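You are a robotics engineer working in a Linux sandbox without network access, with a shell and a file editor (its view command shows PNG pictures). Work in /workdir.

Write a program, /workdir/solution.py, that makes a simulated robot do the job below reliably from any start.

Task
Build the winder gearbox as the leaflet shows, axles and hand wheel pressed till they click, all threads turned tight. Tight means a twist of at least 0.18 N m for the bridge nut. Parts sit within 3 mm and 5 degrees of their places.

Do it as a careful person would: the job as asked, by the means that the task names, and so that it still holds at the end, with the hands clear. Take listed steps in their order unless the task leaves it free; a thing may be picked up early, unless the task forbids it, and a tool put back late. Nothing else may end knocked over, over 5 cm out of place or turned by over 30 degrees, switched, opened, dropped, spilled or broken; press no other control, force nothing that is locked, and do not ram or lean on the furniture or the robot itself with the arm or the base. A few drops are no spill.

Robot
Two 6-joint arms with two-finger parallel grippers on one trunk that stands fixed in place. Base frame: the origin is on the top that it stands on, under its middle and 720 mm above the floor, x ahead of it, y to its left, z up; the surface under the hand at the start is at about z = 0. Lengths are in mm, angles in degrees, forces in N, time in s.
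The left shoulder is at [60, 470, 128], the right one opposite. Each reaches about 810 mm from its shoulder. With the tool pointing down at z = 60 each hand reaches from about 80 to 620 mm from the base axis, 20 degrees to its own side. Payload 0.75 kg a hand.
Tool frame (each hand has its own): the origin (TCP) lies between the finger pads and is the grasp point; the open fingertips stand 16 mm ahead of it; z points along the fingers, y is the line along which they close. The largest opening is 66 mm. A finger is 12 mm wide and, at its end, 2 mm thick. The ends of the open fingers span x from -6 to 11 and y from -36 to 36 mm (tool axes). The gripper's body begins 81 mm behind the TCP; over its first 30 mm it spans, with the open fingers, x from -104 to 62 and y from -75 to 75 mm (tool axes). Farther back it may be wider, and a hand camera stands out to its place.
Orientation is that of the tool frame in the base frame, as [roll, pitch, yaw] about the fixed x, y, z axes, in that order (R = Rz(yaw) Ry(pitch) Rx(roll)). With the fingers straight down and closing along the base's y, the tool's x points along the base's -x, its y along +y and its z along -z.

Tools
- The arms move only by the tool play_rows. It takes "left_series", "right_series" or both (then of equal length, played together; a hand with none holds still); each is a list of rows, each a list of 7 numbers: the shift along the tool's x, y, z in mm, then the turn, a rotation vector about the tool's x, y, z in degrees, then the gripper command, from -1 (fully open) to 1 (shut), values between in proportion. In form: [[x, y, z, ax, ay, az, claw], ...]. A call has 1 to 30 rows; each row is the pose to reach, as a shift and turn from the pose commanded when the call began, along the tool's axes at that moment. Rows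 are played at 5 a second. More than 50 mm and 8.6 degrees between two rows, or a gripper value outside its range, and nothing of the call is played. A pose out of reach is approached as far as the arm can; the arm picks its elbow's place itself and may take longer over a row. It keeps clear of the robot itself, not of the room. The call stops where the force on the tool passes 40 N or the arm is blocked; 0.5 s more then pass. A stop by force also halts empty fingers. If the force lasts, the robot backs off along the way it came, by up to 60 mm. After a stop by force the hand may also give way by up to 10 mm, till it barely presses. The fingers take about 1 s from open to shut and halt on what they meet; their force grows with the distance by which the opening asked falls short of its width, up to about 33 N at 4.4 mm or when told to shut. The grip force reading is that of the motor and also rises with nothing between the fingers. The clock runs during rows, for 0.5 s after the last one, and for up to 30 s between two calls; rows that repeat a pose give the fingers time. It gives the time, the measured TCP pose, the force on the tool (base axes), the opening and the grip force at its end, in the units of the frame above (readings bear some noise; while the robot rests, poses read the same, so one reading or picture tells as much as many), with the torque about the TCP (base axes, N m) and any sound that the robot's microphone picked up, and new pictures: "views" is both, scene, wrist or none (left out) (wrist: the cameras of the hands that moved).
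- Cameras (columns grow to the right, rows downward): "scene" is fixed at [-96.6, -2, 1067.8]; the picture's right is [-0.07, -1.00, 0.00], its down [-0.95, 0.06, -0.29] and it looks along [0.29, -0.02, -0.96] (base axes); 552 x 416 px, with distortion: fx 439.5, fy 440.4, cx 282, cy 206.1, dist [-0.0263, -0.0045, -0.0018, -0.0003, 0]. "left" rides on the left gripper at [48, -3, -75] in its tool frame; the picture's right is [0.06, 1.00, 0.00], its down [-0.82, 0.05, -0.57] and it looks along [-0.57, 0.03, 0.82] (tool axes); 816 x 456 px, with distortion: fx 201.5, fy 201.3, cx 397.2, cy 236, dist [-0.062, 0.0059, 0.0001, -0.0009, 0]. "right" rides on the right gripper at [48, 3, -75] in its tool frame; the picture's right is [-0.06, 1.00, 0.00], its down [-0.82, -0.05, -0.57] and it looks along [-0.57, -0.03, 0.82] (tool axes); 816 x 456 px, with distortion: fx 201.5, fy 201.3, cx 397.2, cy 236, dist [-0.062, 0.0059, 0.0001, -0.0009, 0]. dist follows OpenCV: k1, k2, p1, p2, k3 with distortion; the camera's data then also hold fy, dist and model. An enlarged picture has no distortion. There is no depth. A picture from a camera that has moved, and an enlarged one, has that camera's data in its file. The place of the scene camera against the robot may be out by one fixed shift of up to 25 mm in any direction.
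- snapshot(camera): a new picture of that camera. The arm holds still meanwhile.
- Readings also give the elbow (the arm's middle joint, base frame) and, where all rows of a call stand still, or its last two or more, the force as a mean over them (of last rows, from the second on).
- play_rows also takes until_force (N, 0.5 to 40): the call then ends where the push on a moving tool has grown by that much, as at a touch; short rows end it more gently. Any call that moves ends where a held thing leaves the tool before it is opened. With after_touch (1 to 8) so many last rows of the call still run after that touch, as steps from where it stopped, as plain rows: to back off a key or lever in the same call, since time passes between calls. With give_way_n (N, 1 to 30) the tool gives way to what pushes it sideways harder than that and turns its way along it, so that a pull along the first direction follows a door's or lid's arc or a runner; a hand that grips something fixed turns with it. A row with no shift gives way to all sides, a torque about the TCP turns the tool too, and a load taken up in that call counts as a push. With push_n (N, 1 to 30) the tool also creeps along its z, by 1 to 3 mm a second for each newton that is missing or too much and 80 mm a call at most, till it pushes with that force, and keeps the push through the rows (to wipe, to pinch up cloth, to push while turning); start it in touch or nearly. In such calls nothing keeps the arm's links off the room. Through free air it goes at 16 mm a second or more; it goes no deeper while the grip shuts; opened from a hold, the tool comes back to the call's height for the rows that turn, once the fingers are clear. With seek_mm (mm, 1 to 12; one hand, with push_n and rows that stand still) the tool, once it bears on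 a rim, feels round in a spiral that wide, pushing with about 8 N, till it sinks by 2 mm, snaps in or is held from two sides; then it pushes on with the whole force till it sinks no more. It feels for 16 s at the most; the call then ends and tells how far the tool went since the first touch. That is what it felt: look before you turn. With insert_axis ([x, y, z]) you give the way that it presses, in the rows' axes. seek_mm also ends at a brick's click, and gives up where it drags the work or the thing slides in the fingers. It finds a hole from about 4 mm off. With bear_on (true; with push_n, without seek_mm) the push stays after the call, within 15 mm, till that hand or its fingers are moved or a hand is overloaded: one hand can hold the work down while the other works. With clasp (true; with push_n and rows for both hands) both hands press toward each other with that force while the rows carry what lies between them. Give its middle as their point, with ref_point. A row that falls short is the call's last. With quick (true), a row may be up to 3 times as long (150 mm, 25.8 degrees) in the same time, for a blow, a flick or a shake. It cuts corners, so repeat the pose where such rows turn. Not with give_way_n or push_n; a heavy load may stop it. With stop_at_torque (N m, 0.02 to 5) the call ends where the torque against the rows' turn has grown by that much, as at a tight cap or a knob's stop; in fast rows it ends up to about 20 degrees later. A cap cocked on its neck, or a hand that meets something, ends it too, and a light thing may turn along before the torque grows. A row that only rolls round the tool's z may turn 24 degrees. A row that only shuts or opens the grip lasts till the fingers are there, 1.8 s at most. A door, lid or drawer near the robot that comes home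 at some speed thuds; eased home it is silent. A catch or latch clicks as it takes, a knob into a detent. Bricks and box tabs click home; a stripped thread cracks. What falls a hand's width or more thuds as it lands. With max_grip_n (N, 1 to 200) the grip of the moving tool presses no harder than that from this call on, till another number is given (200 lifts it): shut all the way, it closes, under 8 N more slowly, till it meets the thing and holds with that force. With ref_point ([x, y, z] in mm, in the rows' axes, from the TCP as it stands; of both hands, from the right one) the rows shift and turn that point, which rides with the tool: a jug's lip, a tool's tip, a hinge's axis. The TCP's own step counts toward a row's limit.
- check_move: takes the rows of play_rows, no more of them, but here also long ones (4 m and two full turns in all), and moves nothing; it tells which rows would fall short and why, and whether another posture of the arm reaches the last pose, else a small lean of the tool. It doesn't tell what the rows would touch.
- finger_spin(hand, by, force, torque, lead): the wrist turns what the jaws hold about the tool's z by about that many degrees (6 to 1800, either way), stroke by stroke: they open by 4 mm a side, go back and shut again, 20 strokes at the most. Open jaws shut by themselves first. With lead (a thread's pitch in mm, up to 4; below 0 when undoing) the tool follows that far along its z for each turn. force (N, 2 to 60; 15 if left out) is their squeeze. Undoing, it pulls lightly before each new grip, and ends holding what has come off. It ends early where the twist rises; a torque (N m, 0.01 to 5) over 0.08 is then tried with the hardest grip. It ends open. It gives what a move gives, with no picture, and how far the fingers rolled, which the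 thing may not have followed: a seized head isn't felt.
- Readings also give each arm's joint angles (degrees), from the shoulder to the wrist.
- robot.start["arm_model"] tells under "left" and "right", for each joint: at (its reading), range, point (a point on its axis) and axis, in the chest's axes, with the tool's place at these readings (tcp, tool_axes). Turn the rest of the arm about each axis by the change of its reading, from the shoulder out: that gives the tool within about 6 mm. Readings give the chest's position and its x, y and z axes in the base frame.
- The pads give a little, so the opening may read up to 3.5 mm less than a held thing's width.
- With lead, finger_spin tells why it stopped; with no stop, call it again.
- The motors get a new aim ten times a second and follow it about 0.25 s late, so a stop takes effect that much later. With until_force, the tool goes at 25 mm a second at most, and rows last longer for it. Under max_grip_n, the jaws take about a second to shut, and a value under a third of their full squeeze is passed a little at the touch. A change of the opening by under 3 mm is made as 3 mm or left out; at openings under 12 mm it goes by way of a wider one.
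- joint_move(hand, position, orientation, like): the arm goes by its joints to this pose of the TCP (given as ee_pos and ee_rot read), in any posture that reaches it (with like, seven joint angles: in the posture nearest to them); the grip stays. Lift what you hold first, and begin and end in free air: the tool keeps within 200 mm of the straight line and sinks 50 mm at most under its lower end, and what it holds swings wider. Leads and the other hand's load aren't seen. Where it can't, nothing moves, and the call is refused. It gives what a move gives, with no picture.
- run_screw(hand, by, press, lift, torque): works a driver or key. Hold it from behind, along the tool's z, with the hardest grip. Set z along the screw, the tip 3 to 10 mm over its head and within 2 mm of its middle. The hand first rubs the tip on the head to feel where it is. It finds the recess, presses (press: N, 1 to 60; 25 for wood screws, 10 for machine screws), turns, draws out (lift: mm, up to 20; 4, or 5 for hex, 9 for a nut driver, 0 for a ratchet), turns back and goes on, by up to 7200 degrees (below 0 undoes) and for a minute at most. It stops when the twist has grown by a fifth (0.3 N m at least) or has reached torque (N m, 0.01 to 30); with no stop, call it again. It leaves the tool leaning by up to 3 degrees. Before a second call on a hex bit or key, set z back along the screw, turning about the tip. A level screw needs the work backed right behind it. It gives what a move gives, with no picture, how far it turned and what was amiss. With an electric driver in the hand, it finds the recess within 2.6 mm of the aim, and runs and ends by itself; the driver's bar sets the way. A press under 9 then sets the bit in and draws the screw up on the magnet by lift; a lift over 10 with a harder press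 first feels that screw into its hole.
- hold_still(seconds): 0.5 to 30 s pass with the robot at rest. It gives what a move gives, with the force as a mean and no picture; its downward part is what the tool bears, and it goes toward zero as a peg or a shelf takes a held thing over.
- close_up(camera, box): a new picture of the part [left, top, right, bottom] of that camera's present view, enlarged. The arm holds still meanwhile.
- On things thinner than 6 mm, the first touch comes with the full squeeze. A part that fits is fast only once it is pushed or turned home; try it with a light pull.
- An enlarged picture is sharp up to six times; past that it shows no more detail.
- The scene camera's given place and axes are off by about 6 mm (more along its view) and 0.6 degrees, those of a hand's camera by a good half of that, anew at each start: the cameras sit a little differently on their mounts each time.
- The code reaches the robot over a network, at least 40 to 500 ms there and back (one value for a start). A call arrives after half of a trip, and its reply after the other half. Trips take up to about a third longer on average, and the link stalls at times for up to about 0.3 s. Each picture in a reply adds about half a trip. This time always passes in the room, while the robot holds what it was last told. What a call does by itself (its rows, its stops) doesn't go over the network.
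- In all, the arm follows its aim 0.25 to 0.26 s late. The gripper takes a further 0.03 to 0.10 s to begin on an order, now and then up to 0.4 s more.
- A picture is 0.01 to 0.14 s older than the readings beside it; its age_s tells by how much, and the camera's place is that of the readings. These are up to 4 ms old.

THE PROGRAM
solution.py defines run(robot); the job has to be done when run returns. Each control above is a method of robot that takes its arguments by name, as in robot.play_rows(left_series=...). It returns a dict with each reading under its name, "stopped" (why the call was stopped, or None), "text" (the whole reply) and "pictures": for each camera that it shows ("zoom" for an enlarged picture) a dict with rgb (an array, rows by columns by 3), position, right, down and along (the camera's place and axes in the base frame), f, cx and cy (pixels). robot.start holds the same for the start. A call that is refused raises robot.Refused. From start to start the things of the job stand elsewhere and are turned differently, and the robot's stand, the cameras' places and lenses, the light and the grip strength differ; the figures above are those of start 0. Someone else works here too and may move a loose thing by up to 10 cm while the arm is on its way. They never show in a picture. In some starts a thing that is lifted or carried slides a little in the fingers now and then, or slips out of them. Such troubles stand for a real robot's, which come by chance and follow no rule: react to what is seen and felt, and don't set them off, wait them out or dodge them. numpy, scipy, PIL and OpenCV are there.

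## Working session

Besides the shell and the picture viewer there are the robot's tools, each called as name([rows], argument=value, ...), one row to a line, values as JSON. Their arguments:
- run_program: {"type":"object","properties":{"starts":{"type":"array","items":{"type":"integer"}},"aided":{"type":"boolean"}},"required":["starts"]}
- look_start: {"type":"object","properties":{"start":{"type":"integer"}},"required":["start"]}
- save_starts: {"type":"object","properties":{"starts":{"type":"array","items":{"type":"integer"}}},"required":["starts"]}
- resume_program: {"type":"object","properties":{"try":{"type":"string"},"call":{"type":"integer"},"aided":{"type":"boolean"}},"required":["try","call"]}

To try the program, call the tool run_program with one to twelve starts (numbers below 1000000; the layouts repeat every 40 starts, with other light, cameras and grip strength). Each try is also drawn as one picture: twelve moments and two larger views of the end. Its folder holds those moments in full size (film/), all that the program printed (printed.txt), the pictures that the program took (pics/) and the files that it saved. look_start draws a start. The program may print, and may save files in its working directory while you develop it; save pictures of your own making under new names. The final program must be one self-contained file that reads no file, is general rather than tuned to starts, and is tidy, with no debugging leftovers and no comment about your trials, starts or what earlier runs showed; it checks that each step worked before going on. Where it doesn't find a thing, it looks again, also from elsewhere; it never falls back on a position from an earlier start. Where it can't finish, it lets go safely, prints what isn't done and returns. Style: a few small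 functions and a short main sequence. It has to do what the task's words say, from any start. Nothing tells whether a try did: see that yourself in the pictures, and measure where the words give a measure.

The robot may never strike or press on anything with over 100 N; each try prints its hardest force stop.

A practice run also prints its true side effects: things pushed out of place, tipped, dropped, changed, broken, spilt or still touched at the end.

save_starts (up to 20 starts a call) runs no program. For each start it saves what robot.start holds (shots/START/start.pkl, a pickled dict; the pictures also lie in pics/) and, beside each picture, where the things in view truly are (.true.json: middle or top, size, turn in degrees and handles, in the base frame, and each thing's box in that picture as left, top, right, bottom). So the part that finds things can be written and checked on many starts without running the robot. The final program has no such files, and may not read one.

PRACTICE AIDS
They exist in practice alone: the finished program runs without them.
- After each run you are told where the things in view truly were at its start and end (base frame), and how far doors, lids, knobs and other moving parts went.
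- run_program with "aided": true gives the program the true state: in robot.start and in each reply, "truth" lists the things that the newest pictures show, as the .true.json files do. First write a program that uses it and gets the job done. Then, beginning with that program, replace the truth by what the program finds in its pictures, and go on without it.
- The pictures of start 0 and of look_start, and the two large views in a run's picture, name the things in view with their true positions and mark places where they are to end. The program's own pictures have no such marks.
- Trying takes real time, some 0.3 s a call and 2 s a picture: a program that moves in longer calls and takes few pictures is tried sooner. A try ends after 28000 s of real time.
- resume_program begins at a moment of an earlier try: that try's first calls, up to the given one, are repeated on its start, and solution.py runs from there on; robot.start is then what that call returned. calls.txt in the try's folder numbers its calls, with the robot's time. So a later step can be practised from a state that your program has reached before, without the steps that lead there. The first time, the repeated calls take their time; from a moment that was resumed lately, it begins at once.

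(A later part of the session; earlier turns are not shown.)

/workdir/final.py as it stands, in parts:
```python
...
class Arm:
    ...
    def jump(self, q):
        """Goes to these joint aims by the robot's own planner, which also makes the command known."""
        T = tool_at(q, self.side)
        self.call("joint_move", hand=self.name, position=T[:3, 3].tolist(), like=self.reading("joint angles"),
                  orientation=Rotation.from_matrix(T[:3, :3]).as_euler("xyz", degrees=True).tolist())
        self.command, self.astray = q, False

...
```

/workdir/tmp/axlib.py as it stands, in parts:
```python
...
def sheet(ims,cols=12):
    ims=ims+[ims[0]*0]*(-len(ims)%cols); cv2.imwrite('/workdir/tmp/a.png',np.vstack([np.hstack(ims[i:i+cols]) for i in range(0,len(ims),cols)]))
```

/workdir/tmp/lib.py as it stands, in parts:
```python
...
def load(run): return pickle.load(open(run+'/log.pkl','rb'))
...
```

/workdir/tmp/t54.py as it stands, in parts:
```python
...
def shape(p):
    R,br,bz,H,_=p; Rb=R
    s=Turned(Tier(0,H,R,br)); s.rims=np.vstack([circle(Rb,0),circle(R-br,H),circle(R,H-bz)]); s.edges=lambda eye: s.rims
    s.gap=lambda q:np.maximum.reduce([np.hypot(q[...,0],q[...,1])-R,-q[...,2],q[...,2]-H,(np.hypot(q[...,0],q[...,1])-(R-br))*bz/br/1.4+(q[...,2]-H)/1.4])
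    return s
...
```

run_program(starts=[72,73,74,75,76,107])

```text
start 72: the program ran to its end; ended at 1700 s after 825 calls; force stops 0; side effects: none; picture: runs/101_start72/film.png
truly, at the start (base frame, mm): gearbox bed middle [234.0, 49.0, 39.0], turned 102.0 degrees; short spacer middle [356.0, 131.0, 4.0], turned 24.0 degrees; medium spacer middle [352.0, -21.0, 9.0], turned -33.0 degrees; long spacer middle [340.0, 424.0, 13.0], turned 130.0 degrees; input gear middle [365.0, -237.0, 34.0], turned -159.0 degrees; double gear middle [320.0, -130.0, 9.0], turned -4.0 degrees; double gear middle [245.0, -449.0, 9.0], turned -71.0 degrees; double gear middle [225.0, -273.0, 9.0], turned 8.0 degrees; output gear middle [374.0, -382.0, 10.0], turned -143.0 degrees; pillar middle [349.0, 270.0, 24.0], turned 37.0 degrees; pillar middle [328.0, 180.0, 24.0], turned -69.0 degrees; gearbox bridge middle [400.0, -10.0, 15.0], turned -90.0 degrees; gear axle middle [405.0, 341.0, 38.0], turned -90.0 degrees; gear axle middle [405.0, 303.0, 38.0], turned -90.0 degrees; gear axle middle [405.0, 265.0, 38.0], turned -90.0 degrees; gear axle middle [405.0, 227.0, 38.0], turned -90.0 degrees
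truly, at the end (base frame, mm): gearbox bed middle [231.0, 43.0, 39.0], turned 99.0 degrees; short spacer middle [231.0, 43.0, 20.0], turned -9.0 degrees; medium spacer middle [225.0, 79.0, 25.0], turned -48.0 degrees; long spacer middle [219.0, 115.0, 29.0], turned 82.0 degrees; input gear middle [242.0, -29.0, 50.0], turned -146.0 degrees; double gear middle [231.0, 43.0, 33.0], turned 46.0 degrees; double gear middle [225.0, 79.0, 42.0], turned 21.0 degrees; double gear middle [237.0, 7.0, 25.0], turned 57.0 degrees; output gear middle [219.0, 115.0, 53.0], turned -117.0 degrees; pillar middle [212.0, 156.0, 40.0], turned 14.0 degrees; pillar middle [249.0, -71.0, 40.0], turned -105.0 degrees; gearbox bridge middle [231.0, 43.0, 67.0], turned 99.0 degrees; gear axle middle [219.0, 115.0, 38.0], turned 11.0 degrees; gear axle middle [225.0, 79.0, 38.0], turned 13.0 degrees; gear axle middle [231.0, 43.0, 38.0], turned 12.0 degrees; gear axle middle [237.0, 7.0, 38.0], turned 11.0 degrees
Setback: the nut does not come tight
The gearbox is built.

start 73: the program ran to its end; ended at 1668 s after 782 calls; force stops 0; side effects: none; picture: runs/101_start73/film.png
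truly, at the start (base frame, mm): gearbox bed middle [299.0, -22.0, 39.0], turned -85.0 degrees; medium spacer middle [185.0, 438.0, 9.0], turned 138.0 degrees; long spacer middle [246.0, 405.0, 13.0], turned -75.0 degrees; input gear middle [402.0, -451.0, 34.0], turned 177.0 degrees; double gear middle [193.0, -143.0, 9.0], turned 139.0 degrees; double gear middle [318.0, -469.0, 9.0], turned -74.0 degrees; double gear middle [371.0, -215.0, 9.0], turned 40.0 degrees; output gear middle [370.0, -326.0, 10.0], turned 32.0 degrees; pillar middle [200.0, 114.0, 24.0], turned 16.0 degrees; pillar middle [259.0, 179.0, 24.0], turned -146.0 degrees; gearbox bridge middle [395.0, -18.0, 15.0], turned -91.0 degrees; gear axle middle [368.0, 377.0, 38.0], turned -84.0 degrees; gear axle middle [372.0, 339.0, 38.0], turned -84.0 degrees; gear axle middle [376.0, 301.0, 38.0], turned -84.0 degrees; gear axle middle [380.0, 264.0, 38.0], turned -84.0 degrees; gear axle middle [384.0, 226.0, 38.0], turned -84.0 degrees
truly, at the end (base frame, mm): gearbox bed middle [299.0, -22.0, 39.0], turned -85.0 degrees; medium spacer middle [302.0, -58.0, 25.0], turned -147.0 degrees; long spacer middle [305.0, -94.0, 29.0], turned -91.0 degrees; input gear middle [293.0, 50.0, 50.0], turned -110.0 degrees; double gear middle [299.0, -22.0, 33.0], turned 132.0 degrees; double gear middle [296.0, 14.0, 25.0], turned 19.0 degrees; double gear middle [302.0, -58.0, 42.0], turned 61.0 degrees; output gear middle [305.0, -95.0, 53.0], turned 52.0 degrees; pillar middle [309.0, -136.0, 40.0], turned 31.0 degrees; pillar middle [289.0, 92.0, 40.0], turned -150.0 degrees; gearbox bridge middle [299.0, -23.0, 67.0], turned -85.0 degrees; gear axle middle [305.0, -95.0, 38.0], turned -74.0 degrees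; gear axle middle [302.0, -58.0, 38.0], turned -100.0 degrees; gear axle middle [299.0, -22.0, 38.0], turned -81.0 degrees; gear axle middle [296.0, 14.0, 38.0], turned -83.0 degrees; gear axle middle [292.0, 51.0, 38.0], turned -66.0 degrees
The gearbox is built.

start 74: the program ran to its end; ended at 1729 s after 808 calls; force stops 0; side effects: none; picture: runs/101_start74/film.png
truly, at the start (base frame, mm): gearbox bed middle [293.0, -40.0, 39.0], turned -85.0 degrees; short spacer middle [174.0, 85.0, 4.0], turned 137.0 degrees; medium spacer middle [147.0, 248.0, 9.0], turned 171.0 degrees; long spacer middle [255.0, 456.0, 13.0], turned -156.0 degrees; input gear middle [406.0, -380.0, 34.0], turned -26.0 degrees; double gear middle [335.0, -238.0, 9.0], turned 75.0 degrees; double gear middle [313.0, -337.0, 9.0], turned 121.0 degrees; double gear middle [187.0, -117.0, 9.0], turned 102.0 degrees; output gear middle [301.0, -460.0, 10.0], turned -159.0 degrees; pillar middle [224.0, 381.0, 24.0], turned 94.0 degrees; pillar middle [362.0, 466.0, 24.0], turned 142.0 degrees; gearbox bridge middle [395.0, 15.0, 15.0], turned -85.0 degrees; gear axle middle [354.0, 367.0, 38.0], turned -75.0 degrees; gear axle middle [364.0, 330.0, 38.0], turned -75.0 degrees; gear axle middle [374.0, 294.0, 38.0], turned -75.0 degrees; gear axle middle [384.0, 257.0, 38.0], turned -75.0 degrees
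truly, at the end (base frame, mm): gearbox bed middle [292.0, -40.0, 39.0], turned -86.0 degrees; short spacer middle [292.0, -40.0, 20.0], turned 151.0 degrees; long spacer middle [298.0, -112.0, 29.0], turned 142.0 degrees; input gear middle [287.0, 33.0, 50.0], turned 36.0 degrees; double gear middle [295.0, -76.0, 42.0], turned 101.0 degrees; double gear middle [290.0, -4.0, 25.0], turned -177.0 degrees; double gear middle [293.0, -40.0, 33.0], turned 110.0 degrees; output gear middle [297.0, -112.0, 53.0], turned -89.0 degrees; pillar middle [284.0, 75.0, 40.0], turned 64.0 degrees; pillar middle [301.0, -154.0, 40.0], turned 129.0 degrees; gearbox bridge middle [293.0, -40.0, 67.0], turned -86.0 degrees; gear axle middle [298.0, -113.0, 38.0], turned -73.0 degrees; gear axle middle [295.0, -76.0, 38.0], turned -104.0 degrees; gear axle middle [292.0, -40.0, 38.0], turned -88.0 degrees; gear axle middle [290.0, -4.0, 38.0], turned -72.0 degrees; gear axle middle [287.0, 32.0, 38.0], turned -13.0 degrees
The gearbox is built.

start 75: the program ran to its end; ended at 1712 s after 799 calls; force stops 0; side effects: none; picture: runs/101_start75/film.png
truly, at the start (base frame, mm): gearbox bed middle [293.0, -2.0, 39.0], turned -91.0 degrees; short spacer middle [204.0, 332.0, 4.0], turned 68.0 degrees; medium spacer middle [73.0, 92.0, 9.0], turned 169.0 degrees; long spacer middle [123.0, 118.0, 13.0], turned -72.0 degrees; input gear middle [299.0, -324.0, 34.0], turned 150.0 degrees; double gear middle [124.0, -114.0, 9.0], turned -96.0 degrees; double gear middle [174.0, -294.0, 9.0], turned -54.0 degrees; double gear middle [218.0, -203.0, 9.0], turned 40.0 degrees; output gear middle [368.0, -277.0, 10.0], turned -47.0 degrees; pillar middle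 [193.0, 144.0, 24.0], turned -83.0 degrees; pillar middle [208.0, 396.0, 24.0], turned 164.0 degrees; gearbox bridge middle [394.0, -87.0, 15.0], turned -86.0 degrees; gear axle middle [405.0, 341.0, 38.0], turned -90.0 degrees; gear axle middle [405.0, 303.0, 38.0], turned -90.0 degrees; gear axle middle [405.0, 265.0, 38.0], turned -90.0 degrees; gear axle middle [405.0, 227.0, 38.0], turned -90.0 degrees
truly, at the end (base frame, mm): gearbox bed middle [293.0, -2.0, 39.0], turned -91.0 degrees; short spacer middle [293.0, -2.0, 20.0], turned 23.0 degrees; long spacer middle [292.0, -74.0, 29.0], turned -73.0 degrees; input gear middle [294.0, 71.0, 50.0], turned -149.0 degrees; double gear middle [292.0, -38.0, 42.0], turned -114.0 degrees; double gear middle [293.0, -2.0, 33.0], turned -46.0 degrees; double gear middle [294.0, 35.0, 25.0], turned 58.0 degrees; output gear middle [292.0, -74.0, 53.0], turned -35.0 degrees; pillar middle [291.0, -117.0, 40.0], turned -65.0 degrees; pillar middle [295.0, 114.0, 40.0], turned 123.0 degrees; gearbox bridge middle [293.0, -2.0, 67.0], turned -91.0 degrees; gear axle middle [293.0, 35.0, 38.0], turned 98.0 degrees; gear axle middle [293.0, -2.0, 38.0], turned 92.0 degrees; bridge nut middle [295.0, 113.0, 77.0], turned -70.0 degrees; bridge nut middle [291.0, -117.0, 77.0], turned -13.0 degrees; hand wheel middle [294.0, 71.0, 83.0], turned -35.0 degrees
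The gearbox is built.

start 76: the program ran to its end; ended at 2147 s after 953 calls; force stops 0; side effects: none; picture: runs/101_start76/film.png
truly, at the start (base frame, mm): gearbox bed middle [233.0, -5.0, 39.0], turned -37.0 degrees; short spacer middle [84.0, 92.0, 4.0], turned 86.0 degrees; medium spacer middle [251.0, 448.0, 9.0], turned 178.0 degrees; long spacer middle [255.0, 290.0, 13.0], turned -166.0 degrees; input gear middle [180.0, -202.0, 34.0], turned -100.0 degrees; double gear middle [274.0, -511.0, 9.0], turned -155.0 degrees; double gear middle [129.0, -334.0, 9.0], turned 155.0 degrees; double gear middle [253.0, -174.0, 9.0], turned 120.0 degrees; output gear middle [382.0, -297.0, 10.0], turned -64.0 degrees; pillar middle [379.0, 463.0, 24.0], turned 7.0 degrees; pillar middle [295.0, 452.0, 24.0], turned 53.0 degrees; gearbox bridge middle [400.0, -10.0, 15.0], turned -90.0 degrees; gear axle middle [337.0, 322.0, 38.0], turned -78.0 degrees; gear axle middle [345.0, 285.0, 38.0], turned -78.0 degrees; gear axle middle [353.0, 247.0, 38.0], turned -78.0 degrees; gear axle middle [361.0, 210.0, 38.0], turned -78.0 degrees
truly, at the end (base frame, mm): gearbox bed middle [229.0, -9.0, 39.0], turned -35.0 degrees; short spacer middle [229.0, -9.0, 20.0], turned 59.0 degrees; medium spacer middle [259.0, -30.0, 25.0], turned 150.0 degrees; long spacer middle [289.0, -51.0, 29.0], turned -165.0 degrees; input gear middle [169.0, 33.0, 50.0], turned 30.0 degrees; double gear middle [229.0, -9.0, 33.0], turned -20.0 degrees; double gear middle [259.0, -30.0, 42.0], turned 61.0 degrees; double gear middle [199.0, 12.0, 25.0], turned -156.0 degrees; output gear middle [289.0, -51.0, 53.0], turned -38.0 degrees; pillar middle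 [323.0, -75.0, 40.0], turned -115.0 degrees; pillar middle [135.0, 57.0, 40.0], turned -9.0 degrees; gearbox bridge middle [229.0, -10.0, 67.0], turned -35.0 degrees; gear axle middle [169.0, 33.0, 38.0], turned -73.0 degrees; gear axle middle [199.0, 12.0, 38.0], turned -82.0 degrees; gear axle middle [229.0, -9.0, 38.0], turned -79.0 degrees; gear axle middle [259.0, -30.0, 38.0], turned -60.0 degrees
Setback: stopped in row 4 (left hand): the held thing left the tool; the commanded pose is now the measured one
The gearbox is built.

start 107: the program ran to its end; ended at 1592 s after 757 calls; force stops 0; side effects: none; picture: runs/101_start107/film.png
truly, at the start (base frame, mm): gearbox bed middle [247.0, 39.0, 39.0], turned -99.0 degrees; short spacer middle [273.0, 227.0, 4.0], turned -59.0 degrees; medium spacer middle [244.0, 273.0, 9.0], turned -179.0 degrees; long spacer middle [267.0, 366.0, 13.0], turned 70.0 degrees; input gear middle [338.0, -221.0, 34.0], turned 165.0 degrees; double gear middle [336.0, -441.0, 9.0], turned -130.0 degrees; double gear middle [88.0, -65.0, 9.0], turned -100.0 degrees; double gear middle [201.0, -196.0, 9.0], turned -56.0 degrees; output gear middle [331.0, -287.0, 10.0], turned -71.0 degrees; pillar middle [54.0, 184.0, 24.0], turned 110.0 degrees; pillar middle [297.0, 440.0, 24.0], turned -176.0 degrees; gearbox bridge middle [344.0, -2.0, 15.0], turned -89.0 degrees; gear axle middle [346.0, 395.0, 38.0], turned -92.0 degrees; gear axle middle [344.0, 357.0, 38.0], turned -92.0 degrees; gear axle middle [343.0, 319.0, 38.0], turned -92.0 degrees; gear axle middle [342.0, 281.0, 38.0], turned -92.0 degrees
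truly, at the end (base frame, mm): gearbox bed middle [242.0, 34.0, 39.0], turned -98.0 degrees; short spacer middle [243.0, 34.0, 20.0], turned -117.0 degrees; medium spacer middle [237.0, -2.0, 25.0], turned 122.0 degrees; long spacer middle [232.0, -38.0, 29.0], turned 22.0 degrees; input gear middle [253.0, 106.0, 50.0], turned 107.0 degrees; double gear middle [237.0, -2.0, 42.0], turned 150.0 degrees; double gear middle [242.0, 34.0, 33.0], turned 156.0 degrees; double gear middle [247.0, 70.0, 25.0], turned -36.0 degrees; output gear middle [232.0, -38.0, 53.0], turned -132.0 degrees; pillar middle [258.0, 147.0, 40.0], turned 126.0 degrees; pillar middle [226.0, -80.0, 40.0], turned 91.0 degrees; gearbox bridge middle [242.0, 33.0, 67.0], turned -98.0 degrees; gear axle middle [253.0, 106.0, 38.0], turned -32.0 degrees; gear axle middle [248.0, 70.0, 38.0], turned 72.0 degrees; gear axle middle [242.0, 34.0, 38.0], turned 75.0 degrees; gear axle middle [237.0, -2.0, 38.0], turned 74.0 degrees
The gearbox is built.
```

```bash
cd /workdir && cmp solution.py old/final_v18.py && echo same
```

```text
same
```

run_program(starts=[77,78,79,80])

```text
start 77: the program ran to its end; ended at 1616 s after 832 calls; force stops 0; side effects: none; picture: runs/102_start77/film.png
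truly, at the start (base frame, mm): gearbox bed middle [309.0, -11.0, 39.0], turned -92.0 degrees; short spacer middle [213.0, 18.0, 4.0], turned 131.0 degrees; medium spacer middle [387.0, 398.0, 9.0], turned 27.0 degrees; long spacer middle [278.0, 271.0, 13.0], turned -42.0 degrees; input gear middle [204.0, -483.0, 34.0], turned -12.0 degrees; double gear middle [378.0, -232.0, 9.0], turned -46.0 degrees; double gear middle [298.0, -347.0, 9.0], turned 7.0 degrees; double gear middle [206.0, -238.0, 9.0], turned 8.0 degrees; output gear middle [190.0, -355.0, 10.0], turned 111.0 degrees; pillar middle [200.0, 233.0, 24.0], turned 93.0 degrees; pillar middle [209.0, 365.0, 24.0], turned 21.0 degrees; gearbox bridge middle [397.0, -7.0, 15.0], turned -90.0 degrees; gear axle middle [392.0, 348.0, 38.0], turned -103.0 degrees; gear axle middle [383.0, 311.0, 38.0], turned -103.0 degrees; gear axle middle [375.0, 274.0, 38.0], turned -103.0 degrees; gear axle middle [366.0, 237.0, 38.0], turned -103.0 degrees
truly, at the end (base frame, mm): gearbox bed middle [309.0, -10.0, 39.0], turned -92.0 degrees; short spacer middle [309.0, -10.0, 20.0], turned 120.0 degrees; medium spacer middle [308.0, -47.0, 25.0], turned -1.0 degrees; long spacer middle [307.0, -83.0, 29.0], turned -72.0 degrees; input gear middle [312.0, 62.0, 50.0], turned 76.0 degrees; double gear middle [308.0, -47.0, 42.0], turned -71.0 degrees; double gear middle [309.0, -10.0, 33.0], turned 48.0 degrees; double gear middle [311.0, 26.0, 25.0], turned 20.0 degrees; output gear middle [307.0, -83.0, 53.0], turned 123.0 degrees; pillar middle [313.0, 105.0, 40.0], turned 93.0 degrees; pillar middle [306.0, -125.0, 40.0], turned -16.0 degrees; gearbox bridge middle [310.0, -10.0, 67.0], turned -92.0 degrees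; gear axle middle [307.0, -83.0, 38.0], turned -117.0 degrees; gear axle middle [308.0, -47.0, 38.0], turned -104.0 degrees; gear axle middle [312.0, 62.0, 38.0], turned -103.0 degrees; gear axle middle [311.0, 26.0, 38.0], turned -107.0 degrees
The gearbox is built.

start 78: the program ran to its end; ended at 2503 s after 982 calls; force stops 0; side effects: none; picture: runs/102_start78/film.png
truly, at the start (base frame, mm): gearbox bed middle [193.0, -96.0, 39.0], turned -9.0 degrees; long spacer middle [332.0, 3.0, 13.0], turned -24.0 degrees; input gear middle [187.0, -400.0, 34.0], turned -93.0 degrees; double gear middle [331.0, -332.0, 9.0], turned -75.0 degrees; double gear middle [326.0, -255.0, 9.0], turned 178.0 degrees; double gear middle [343.0, -415.0, 9.0], turned 162.0 degrees; output gear middle [251.0, -585.0, 10.0], turned 113.0 degrees; pillar middle [323.0, 177.0, 24.0], turned 174.0 degrees; pillar middle [196.0, 339.0, 24.0], turned -127.0 degrees; gearbox bridge middle [393.0, -117.0, 15.0], turned -92.0 degrees; gear axle middle [402.0, 234.0, 38.0], turned -89.0 degrees; gear axle middle [402.0, 196.0, 38.0], turned -89.0 degrees; gear axle middle [403.0, 158.0, 38.0], turned -89.0 degrees; gear axle middle [404.0, 120.0, 38.0], turned -89.0 degrees; gear axle middle [405.0, 82.0, 38.0], turned -89.0 degrees; bridge nut middle [154.0, 169.0, 8.0], turned 136.0 degrees
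truly, at the end (base frame, mm): gearbox bed middle [190.0, -109.0, 39.0], turned -15.0 degrees; medium spacer middle [226.0, -119.0, 25.0], turned -121.0 degrees; long spacer middle [261.0, -129.0, 29.0], turned -95.0 degrees; input gear middle [120.0, -90.0, 50.0], turned -60.0 degrees; double gear middle [155.0, -100.0, 25.0], turned -113.0 degrees; double gear middle [190.0, -110.0, 33.0], turned 138.0 degrees; double gear middle [226.0, -119.0, 42.0], turned 134.0 degrees; output gear middle [261.0, -129.0, 53.0], turned 150.0 degrees; pillar middle [301.0, -140.0, 40.0], turned 64.0 degrees; pillar middle [80.0, -79.0, 40.0], turned 111.0 degrees; gearbox bridge middle [327.0, -86.0, 6.0], turned -43.0 degrees; gear axle middle [261.0, -129.0, 38.0], turned -116.0 degrees; gear axle middle [226.0, -119.0, 38.0], turned -121.0 degrees; gear axle middle [190.0, -109.0, 38.0], turned -110.0 degrees; gear axle middle [156.0, -100.0, 39.0], turned -126.0 degrees; gear axle middle [120.0, -90.0, 38.0], turned -153.0 degrees
Setback: stopped in row 8 (right hand): the held thing left the tool; the commanded pose is now the measured one
Setback: the bridge is not to be seen
Setback: the bridge does not go down
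Setback: the bridge is not to be seen
Setback: the bridge is not to be seen
Setback: the bridge is not to be seen
Setback: the bed is not where it was
Setback: the bed is not where it was
Setback: the bed is not where it was
Setback: the bed is not where it was
Setback: the bed is not where it was
Setback: the bed is not where it was
Not done: fitting the bridge, fitting the nut, fitting the nut, fitting the hand wheel, clicking every axle and the hand wheel home

start 79: the program ran to its end; ended at 2444 s after 1025 calls; force stops 0; side effects: none; picture: runs/102_start79/film.png
truly, at the start (base frame, mm): gearbox bed middle [115.0, -40.0, 39.0], turned 83.0 degrees; short spacer middle [186.0, 314.0, 4.0], turned -17.0 degrees; medium spacer middle [365.0, 395.0, 9.0], turned 153.0 degrees; long spacer middle [221.0, 161.0, 13.0], turned 166.0 degrees; input gear middle [204.0, -458.0, 34.0], turned 31.0 degrees; double gear middle [245.0, -143.0, 9.0], turned 13.0 degrees; double gear middle [305.0, -259.0, 9.0], turned -12.0 degrees; double gear middle [10.0, -170.0, 9.0], turned -97.0 degrees; output gear middle [329.0, -363.0, 10.0], turned 59.0 degrees; pillar middle [197.0, -87.0, 24.0], turned 69.0 degrees; pillar middle [204.0, -39.0, 24.0], turned -120.0 degrees; gearbox bridge middle [327.0, -29.0, 15.0], turned -98.0 degrees; gear axle middle [347.0, 309.0, 38.0], turned -98.0 degrees; gear axle middle [342.0, 272.0, 38.0], turned -98.0 degrees; gear axle middle [336.0, 234.0, 38.0], turned -98.0 degrees; gear axle middle [330.0, 197.0, 38.0], turned -98.0 degrees
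truly, at the end (base frame, mm): gearbox bed middle [114.0, -37.0, 39.0], turned 87.0 degrees; short spacer middle [114.0, -38.0, 20.0], turned -44.0 degrees; medium spacer middle [116.0, -1.0, 25.0], turned -18.0 degrees; long spacer middle [118.0, 35.0, 29.0], turned 108.0 degrees; input gear middle [110.0, -110.0, 50.0], turned 154.0 degrees; double gear middle [112.0, -74.0, 25.0], turned 66.0 degrees; double gear middle [114.0, -38.0, 33.0], turned 68.0 degrees; double gear middle [116.0, -1.0, 42.0], turned -145.0 degrees; output gear middle [118.0, 35.0, 53.0], turned 97.0 degrees; pillar middle [120.0, 77.0, 40.0], turned 78.0 degrees; pillar middle [108.0, -152.0, 40.0], turned -101.0 degrees; gearbox bridge middle [114.0, -38.0, 67.0], turned 87.0 degrees; gear axle middle [110.0, -110.0, 38.0], turned -116.0 degrees; gear axle middle [112.0, -74.0, 38.0], turned -113.0 degrees; gear axle middle [118.0, 35.0, 38.0], turned -164.0 degrees; gear axle middle [116.0, -1.0, 38.0], turned 13.0 degrees
Setback: stopped in row 1 (left hand): the held thing left the tool; the commanded pose is now the measured one
Setback: stopped in row 6 (right hand): the held thing left the tool; the commanded pose is now the measured one
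The gearbox is built.

start 80: the program ran to its end; ended at 1490 s after 724 calls; force stops 0; side effects: none; picture: runs/102_start80/film.png
truly, at the start (base frame, mm): gearbox bed middle [213.0, 36.0, 39.0], turned -102.0 degrees; short spacer middle [295.0, 310.0, 4.0], turned 98.0 degrees; medium spacer middle [298.0, 371.0, 9.0], turned 66.0 degrees; long spacer middle [132.0, 202.0, 13.0], turned 2.0 degrees; input gear middle [182.0, -403.0, 34.0], turned -75.0 degrees; double gear middle [333.0, -167.0, 9.0], turned -42.0 degrees; double gear middle [87.0, -269.0, 9.0], turned -8.0 degrees; double gear middle [109.0, -156.0, 9.0], turned 8.0 degrees; output gear middle [277.0, -267.0, 10.0], turned 142.0 degrees; pillar middle [207.0, 362.0, 24.0], turned 174.0 degrees; pillar middle [308.0, 188.0, 24.0], turned 51.0 degrees; gearbox bridge middle [350.0, 40.0, 15.0], turned -90.0 degrees; gear axle middle [355.0, 391.0, 38.0], turned -90.0 degrees; gear axle middle [355.0, 353.0, 38.0], turned -90.0 degrees; gear axle middle [355.0, 315.0, 38.0], turned -90.0 degrees; gear axle middle [355.0, 277.0, 38.0], turned -90.0 degrees
truly, at the end (base frame, mm): gearbox bed middle [214.0, 37.0, 39.0], turned -103.0 degrees; short spacer middle [214.0, 37.0, 20.0], turned 35.0 degrees; medium spacer middle [207.0, 2.0, 25.0], turned 7.0 degrees; long spacer middle [199.0, -34.0, 29.0], turned -8.0 degrees; input gear middle [230.0, 108.0, 50.0], turned 23.0 degrees; double gear middle [207.0, 2.0, 42.0], turned -50.0 degrees; double gear middle [214.0, 37.0, 33.0], turned -26.0 degrees; double gear middle [222.0, 73.0, 25.0], turned 14.0 degrees; output gear middle [199.0, -34.0, 53.0], turned 173.0 degrees; pillar middle [190.0, -75.0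, 40.0], turned 99.0 degrees; pillar middle [240.0, 149.0, 40.0], turned 18.0 degrees; gearbox bridge middle [214.0, 37.0, 67.0], turned -103.0 degrees; gear axle middle [230.0, 108.0, 38.0], turned -29.0 degrees; gear axle middle [222.0, 73.0, 38.0], turned 74.0 degrees; gear axle middle [214.0, 37.0, 38.0], turned 75.0 degrees; gear axle middle [206.0, 2.0, 38.0], turned 1.0 degrees
The gearbox is built.
```

```bash
cd /workdir && python3 - <<'EOF'
import cv2, numpy as np, glob, json
runs=[f'101_start{s}' for s in (72,73,74,75,76,107)]+[f'102_start{s}' for s in (77,79,80,78)]
beds=[(231,43),(299,-22),(292,-40),(293,-2),(229,-9),(242,34),(309,-10),(114,-37),(214,37),(220,-109)]
ims=[]
for r,b in zip(runs,beds):
    im=cv2.imread(sorted(glob.glob(f'runs/{r}/film/*.png'))[-1]); j=json.load(open(f'runs/{r}/pics/000_scene.json'))
    p=np.array([j['right'],j['down'],j['along']])@(np.array([*b,50])-j['position']); s=im.shape[1]/552
    u=(p[:2]/p[2]*j['f']+[j['cx'],j['cy']])*s; k=200*s/470
    a=cv2.warpAffine(im,np.array([[k,0,u[0]-235*k],[0,k,u[1]-175*k]]),(470,350),flags=cv2.INTER_CUBIC|cv2.WARP_INVERSE_MAP)
    cv2.putText(a,r[9:],(5,340),0,1,(0,255,255),2); ims.append(a)
ims+=[ims[0]*0]*2
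cv2.imwrite('tmp/a.png',np.vstack([np.hstack(ims[i:i+4]) for i in (0,4,8)]))
EOF
```

```text
(no output)
```

View /workdir/tmp/a.png

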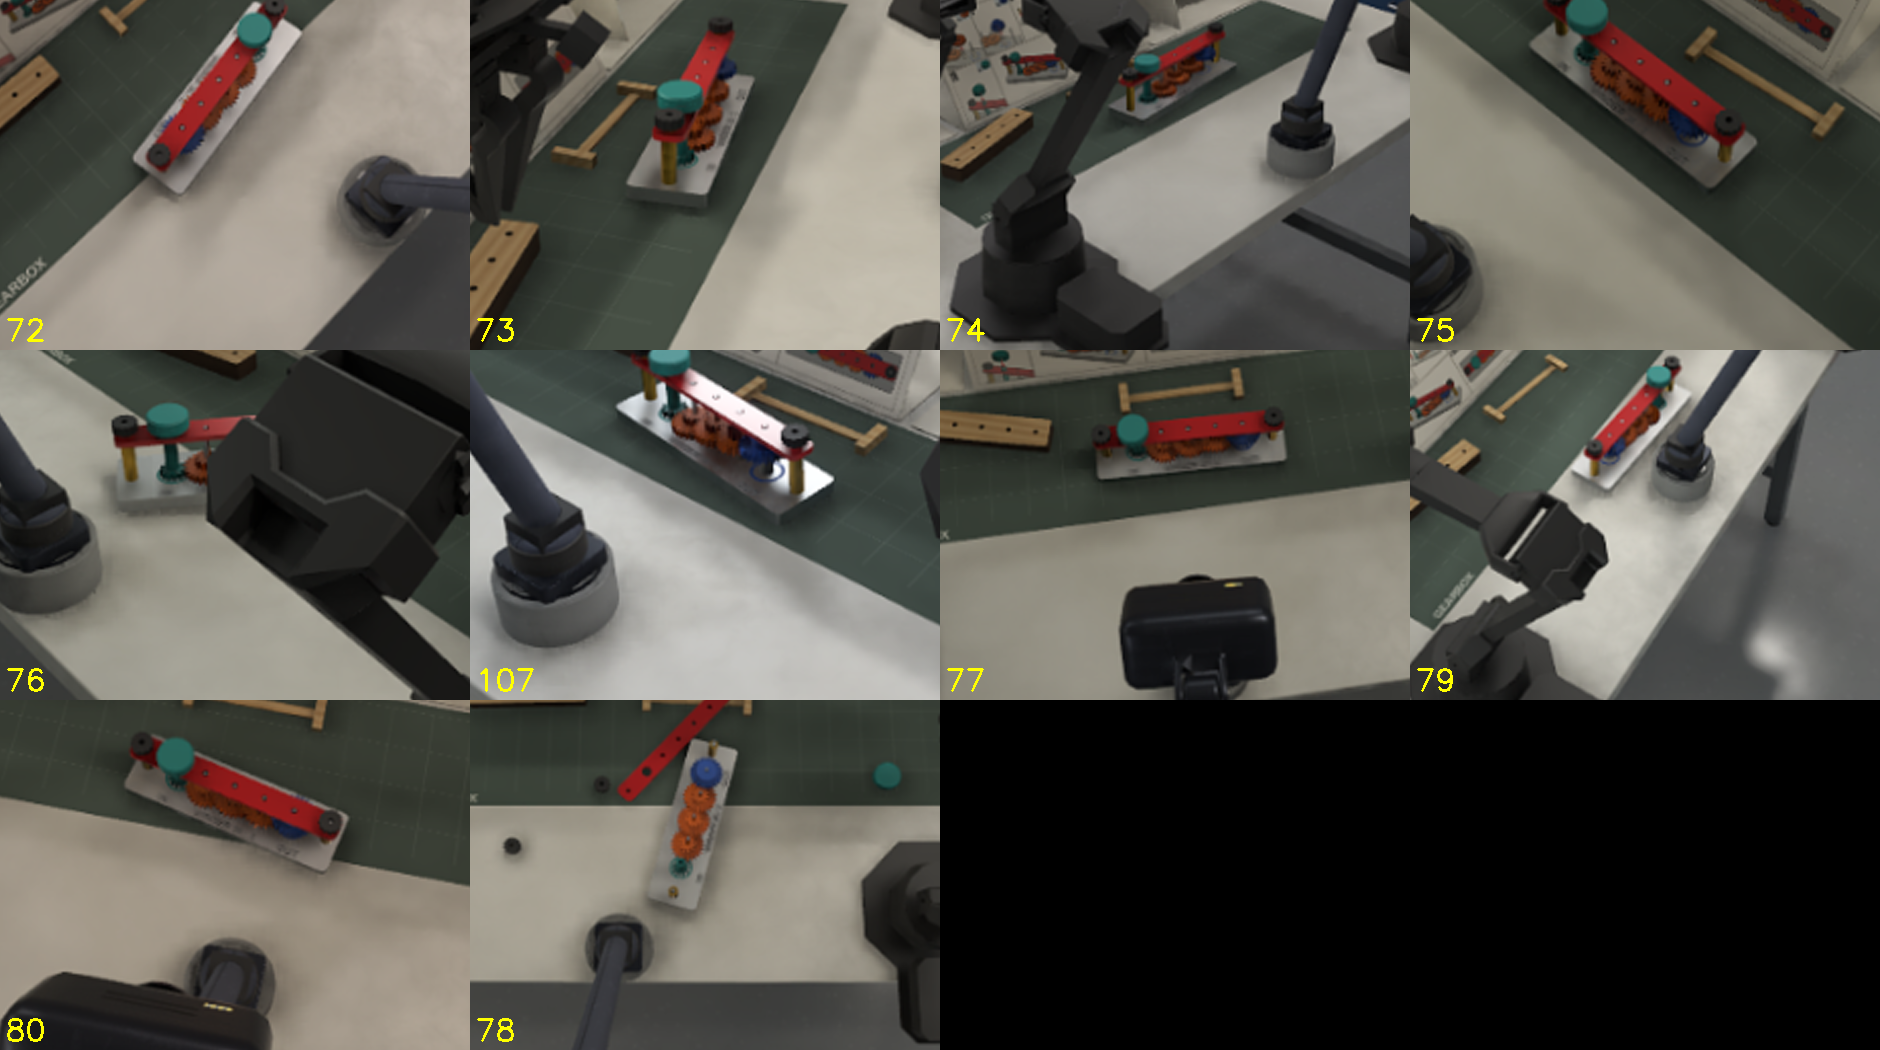

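View /workdir/runs/102_start78/film.png

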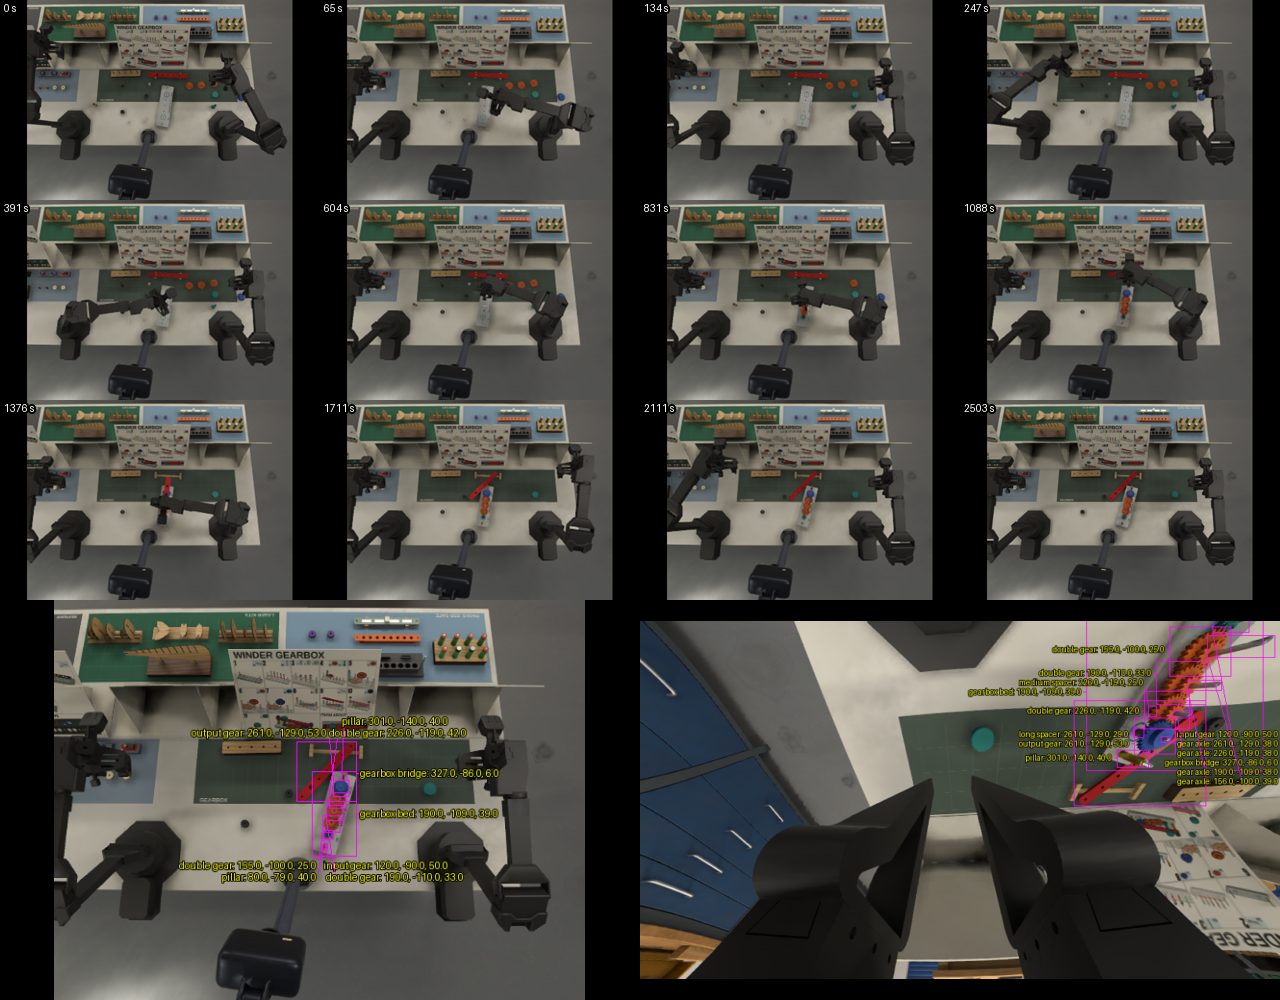

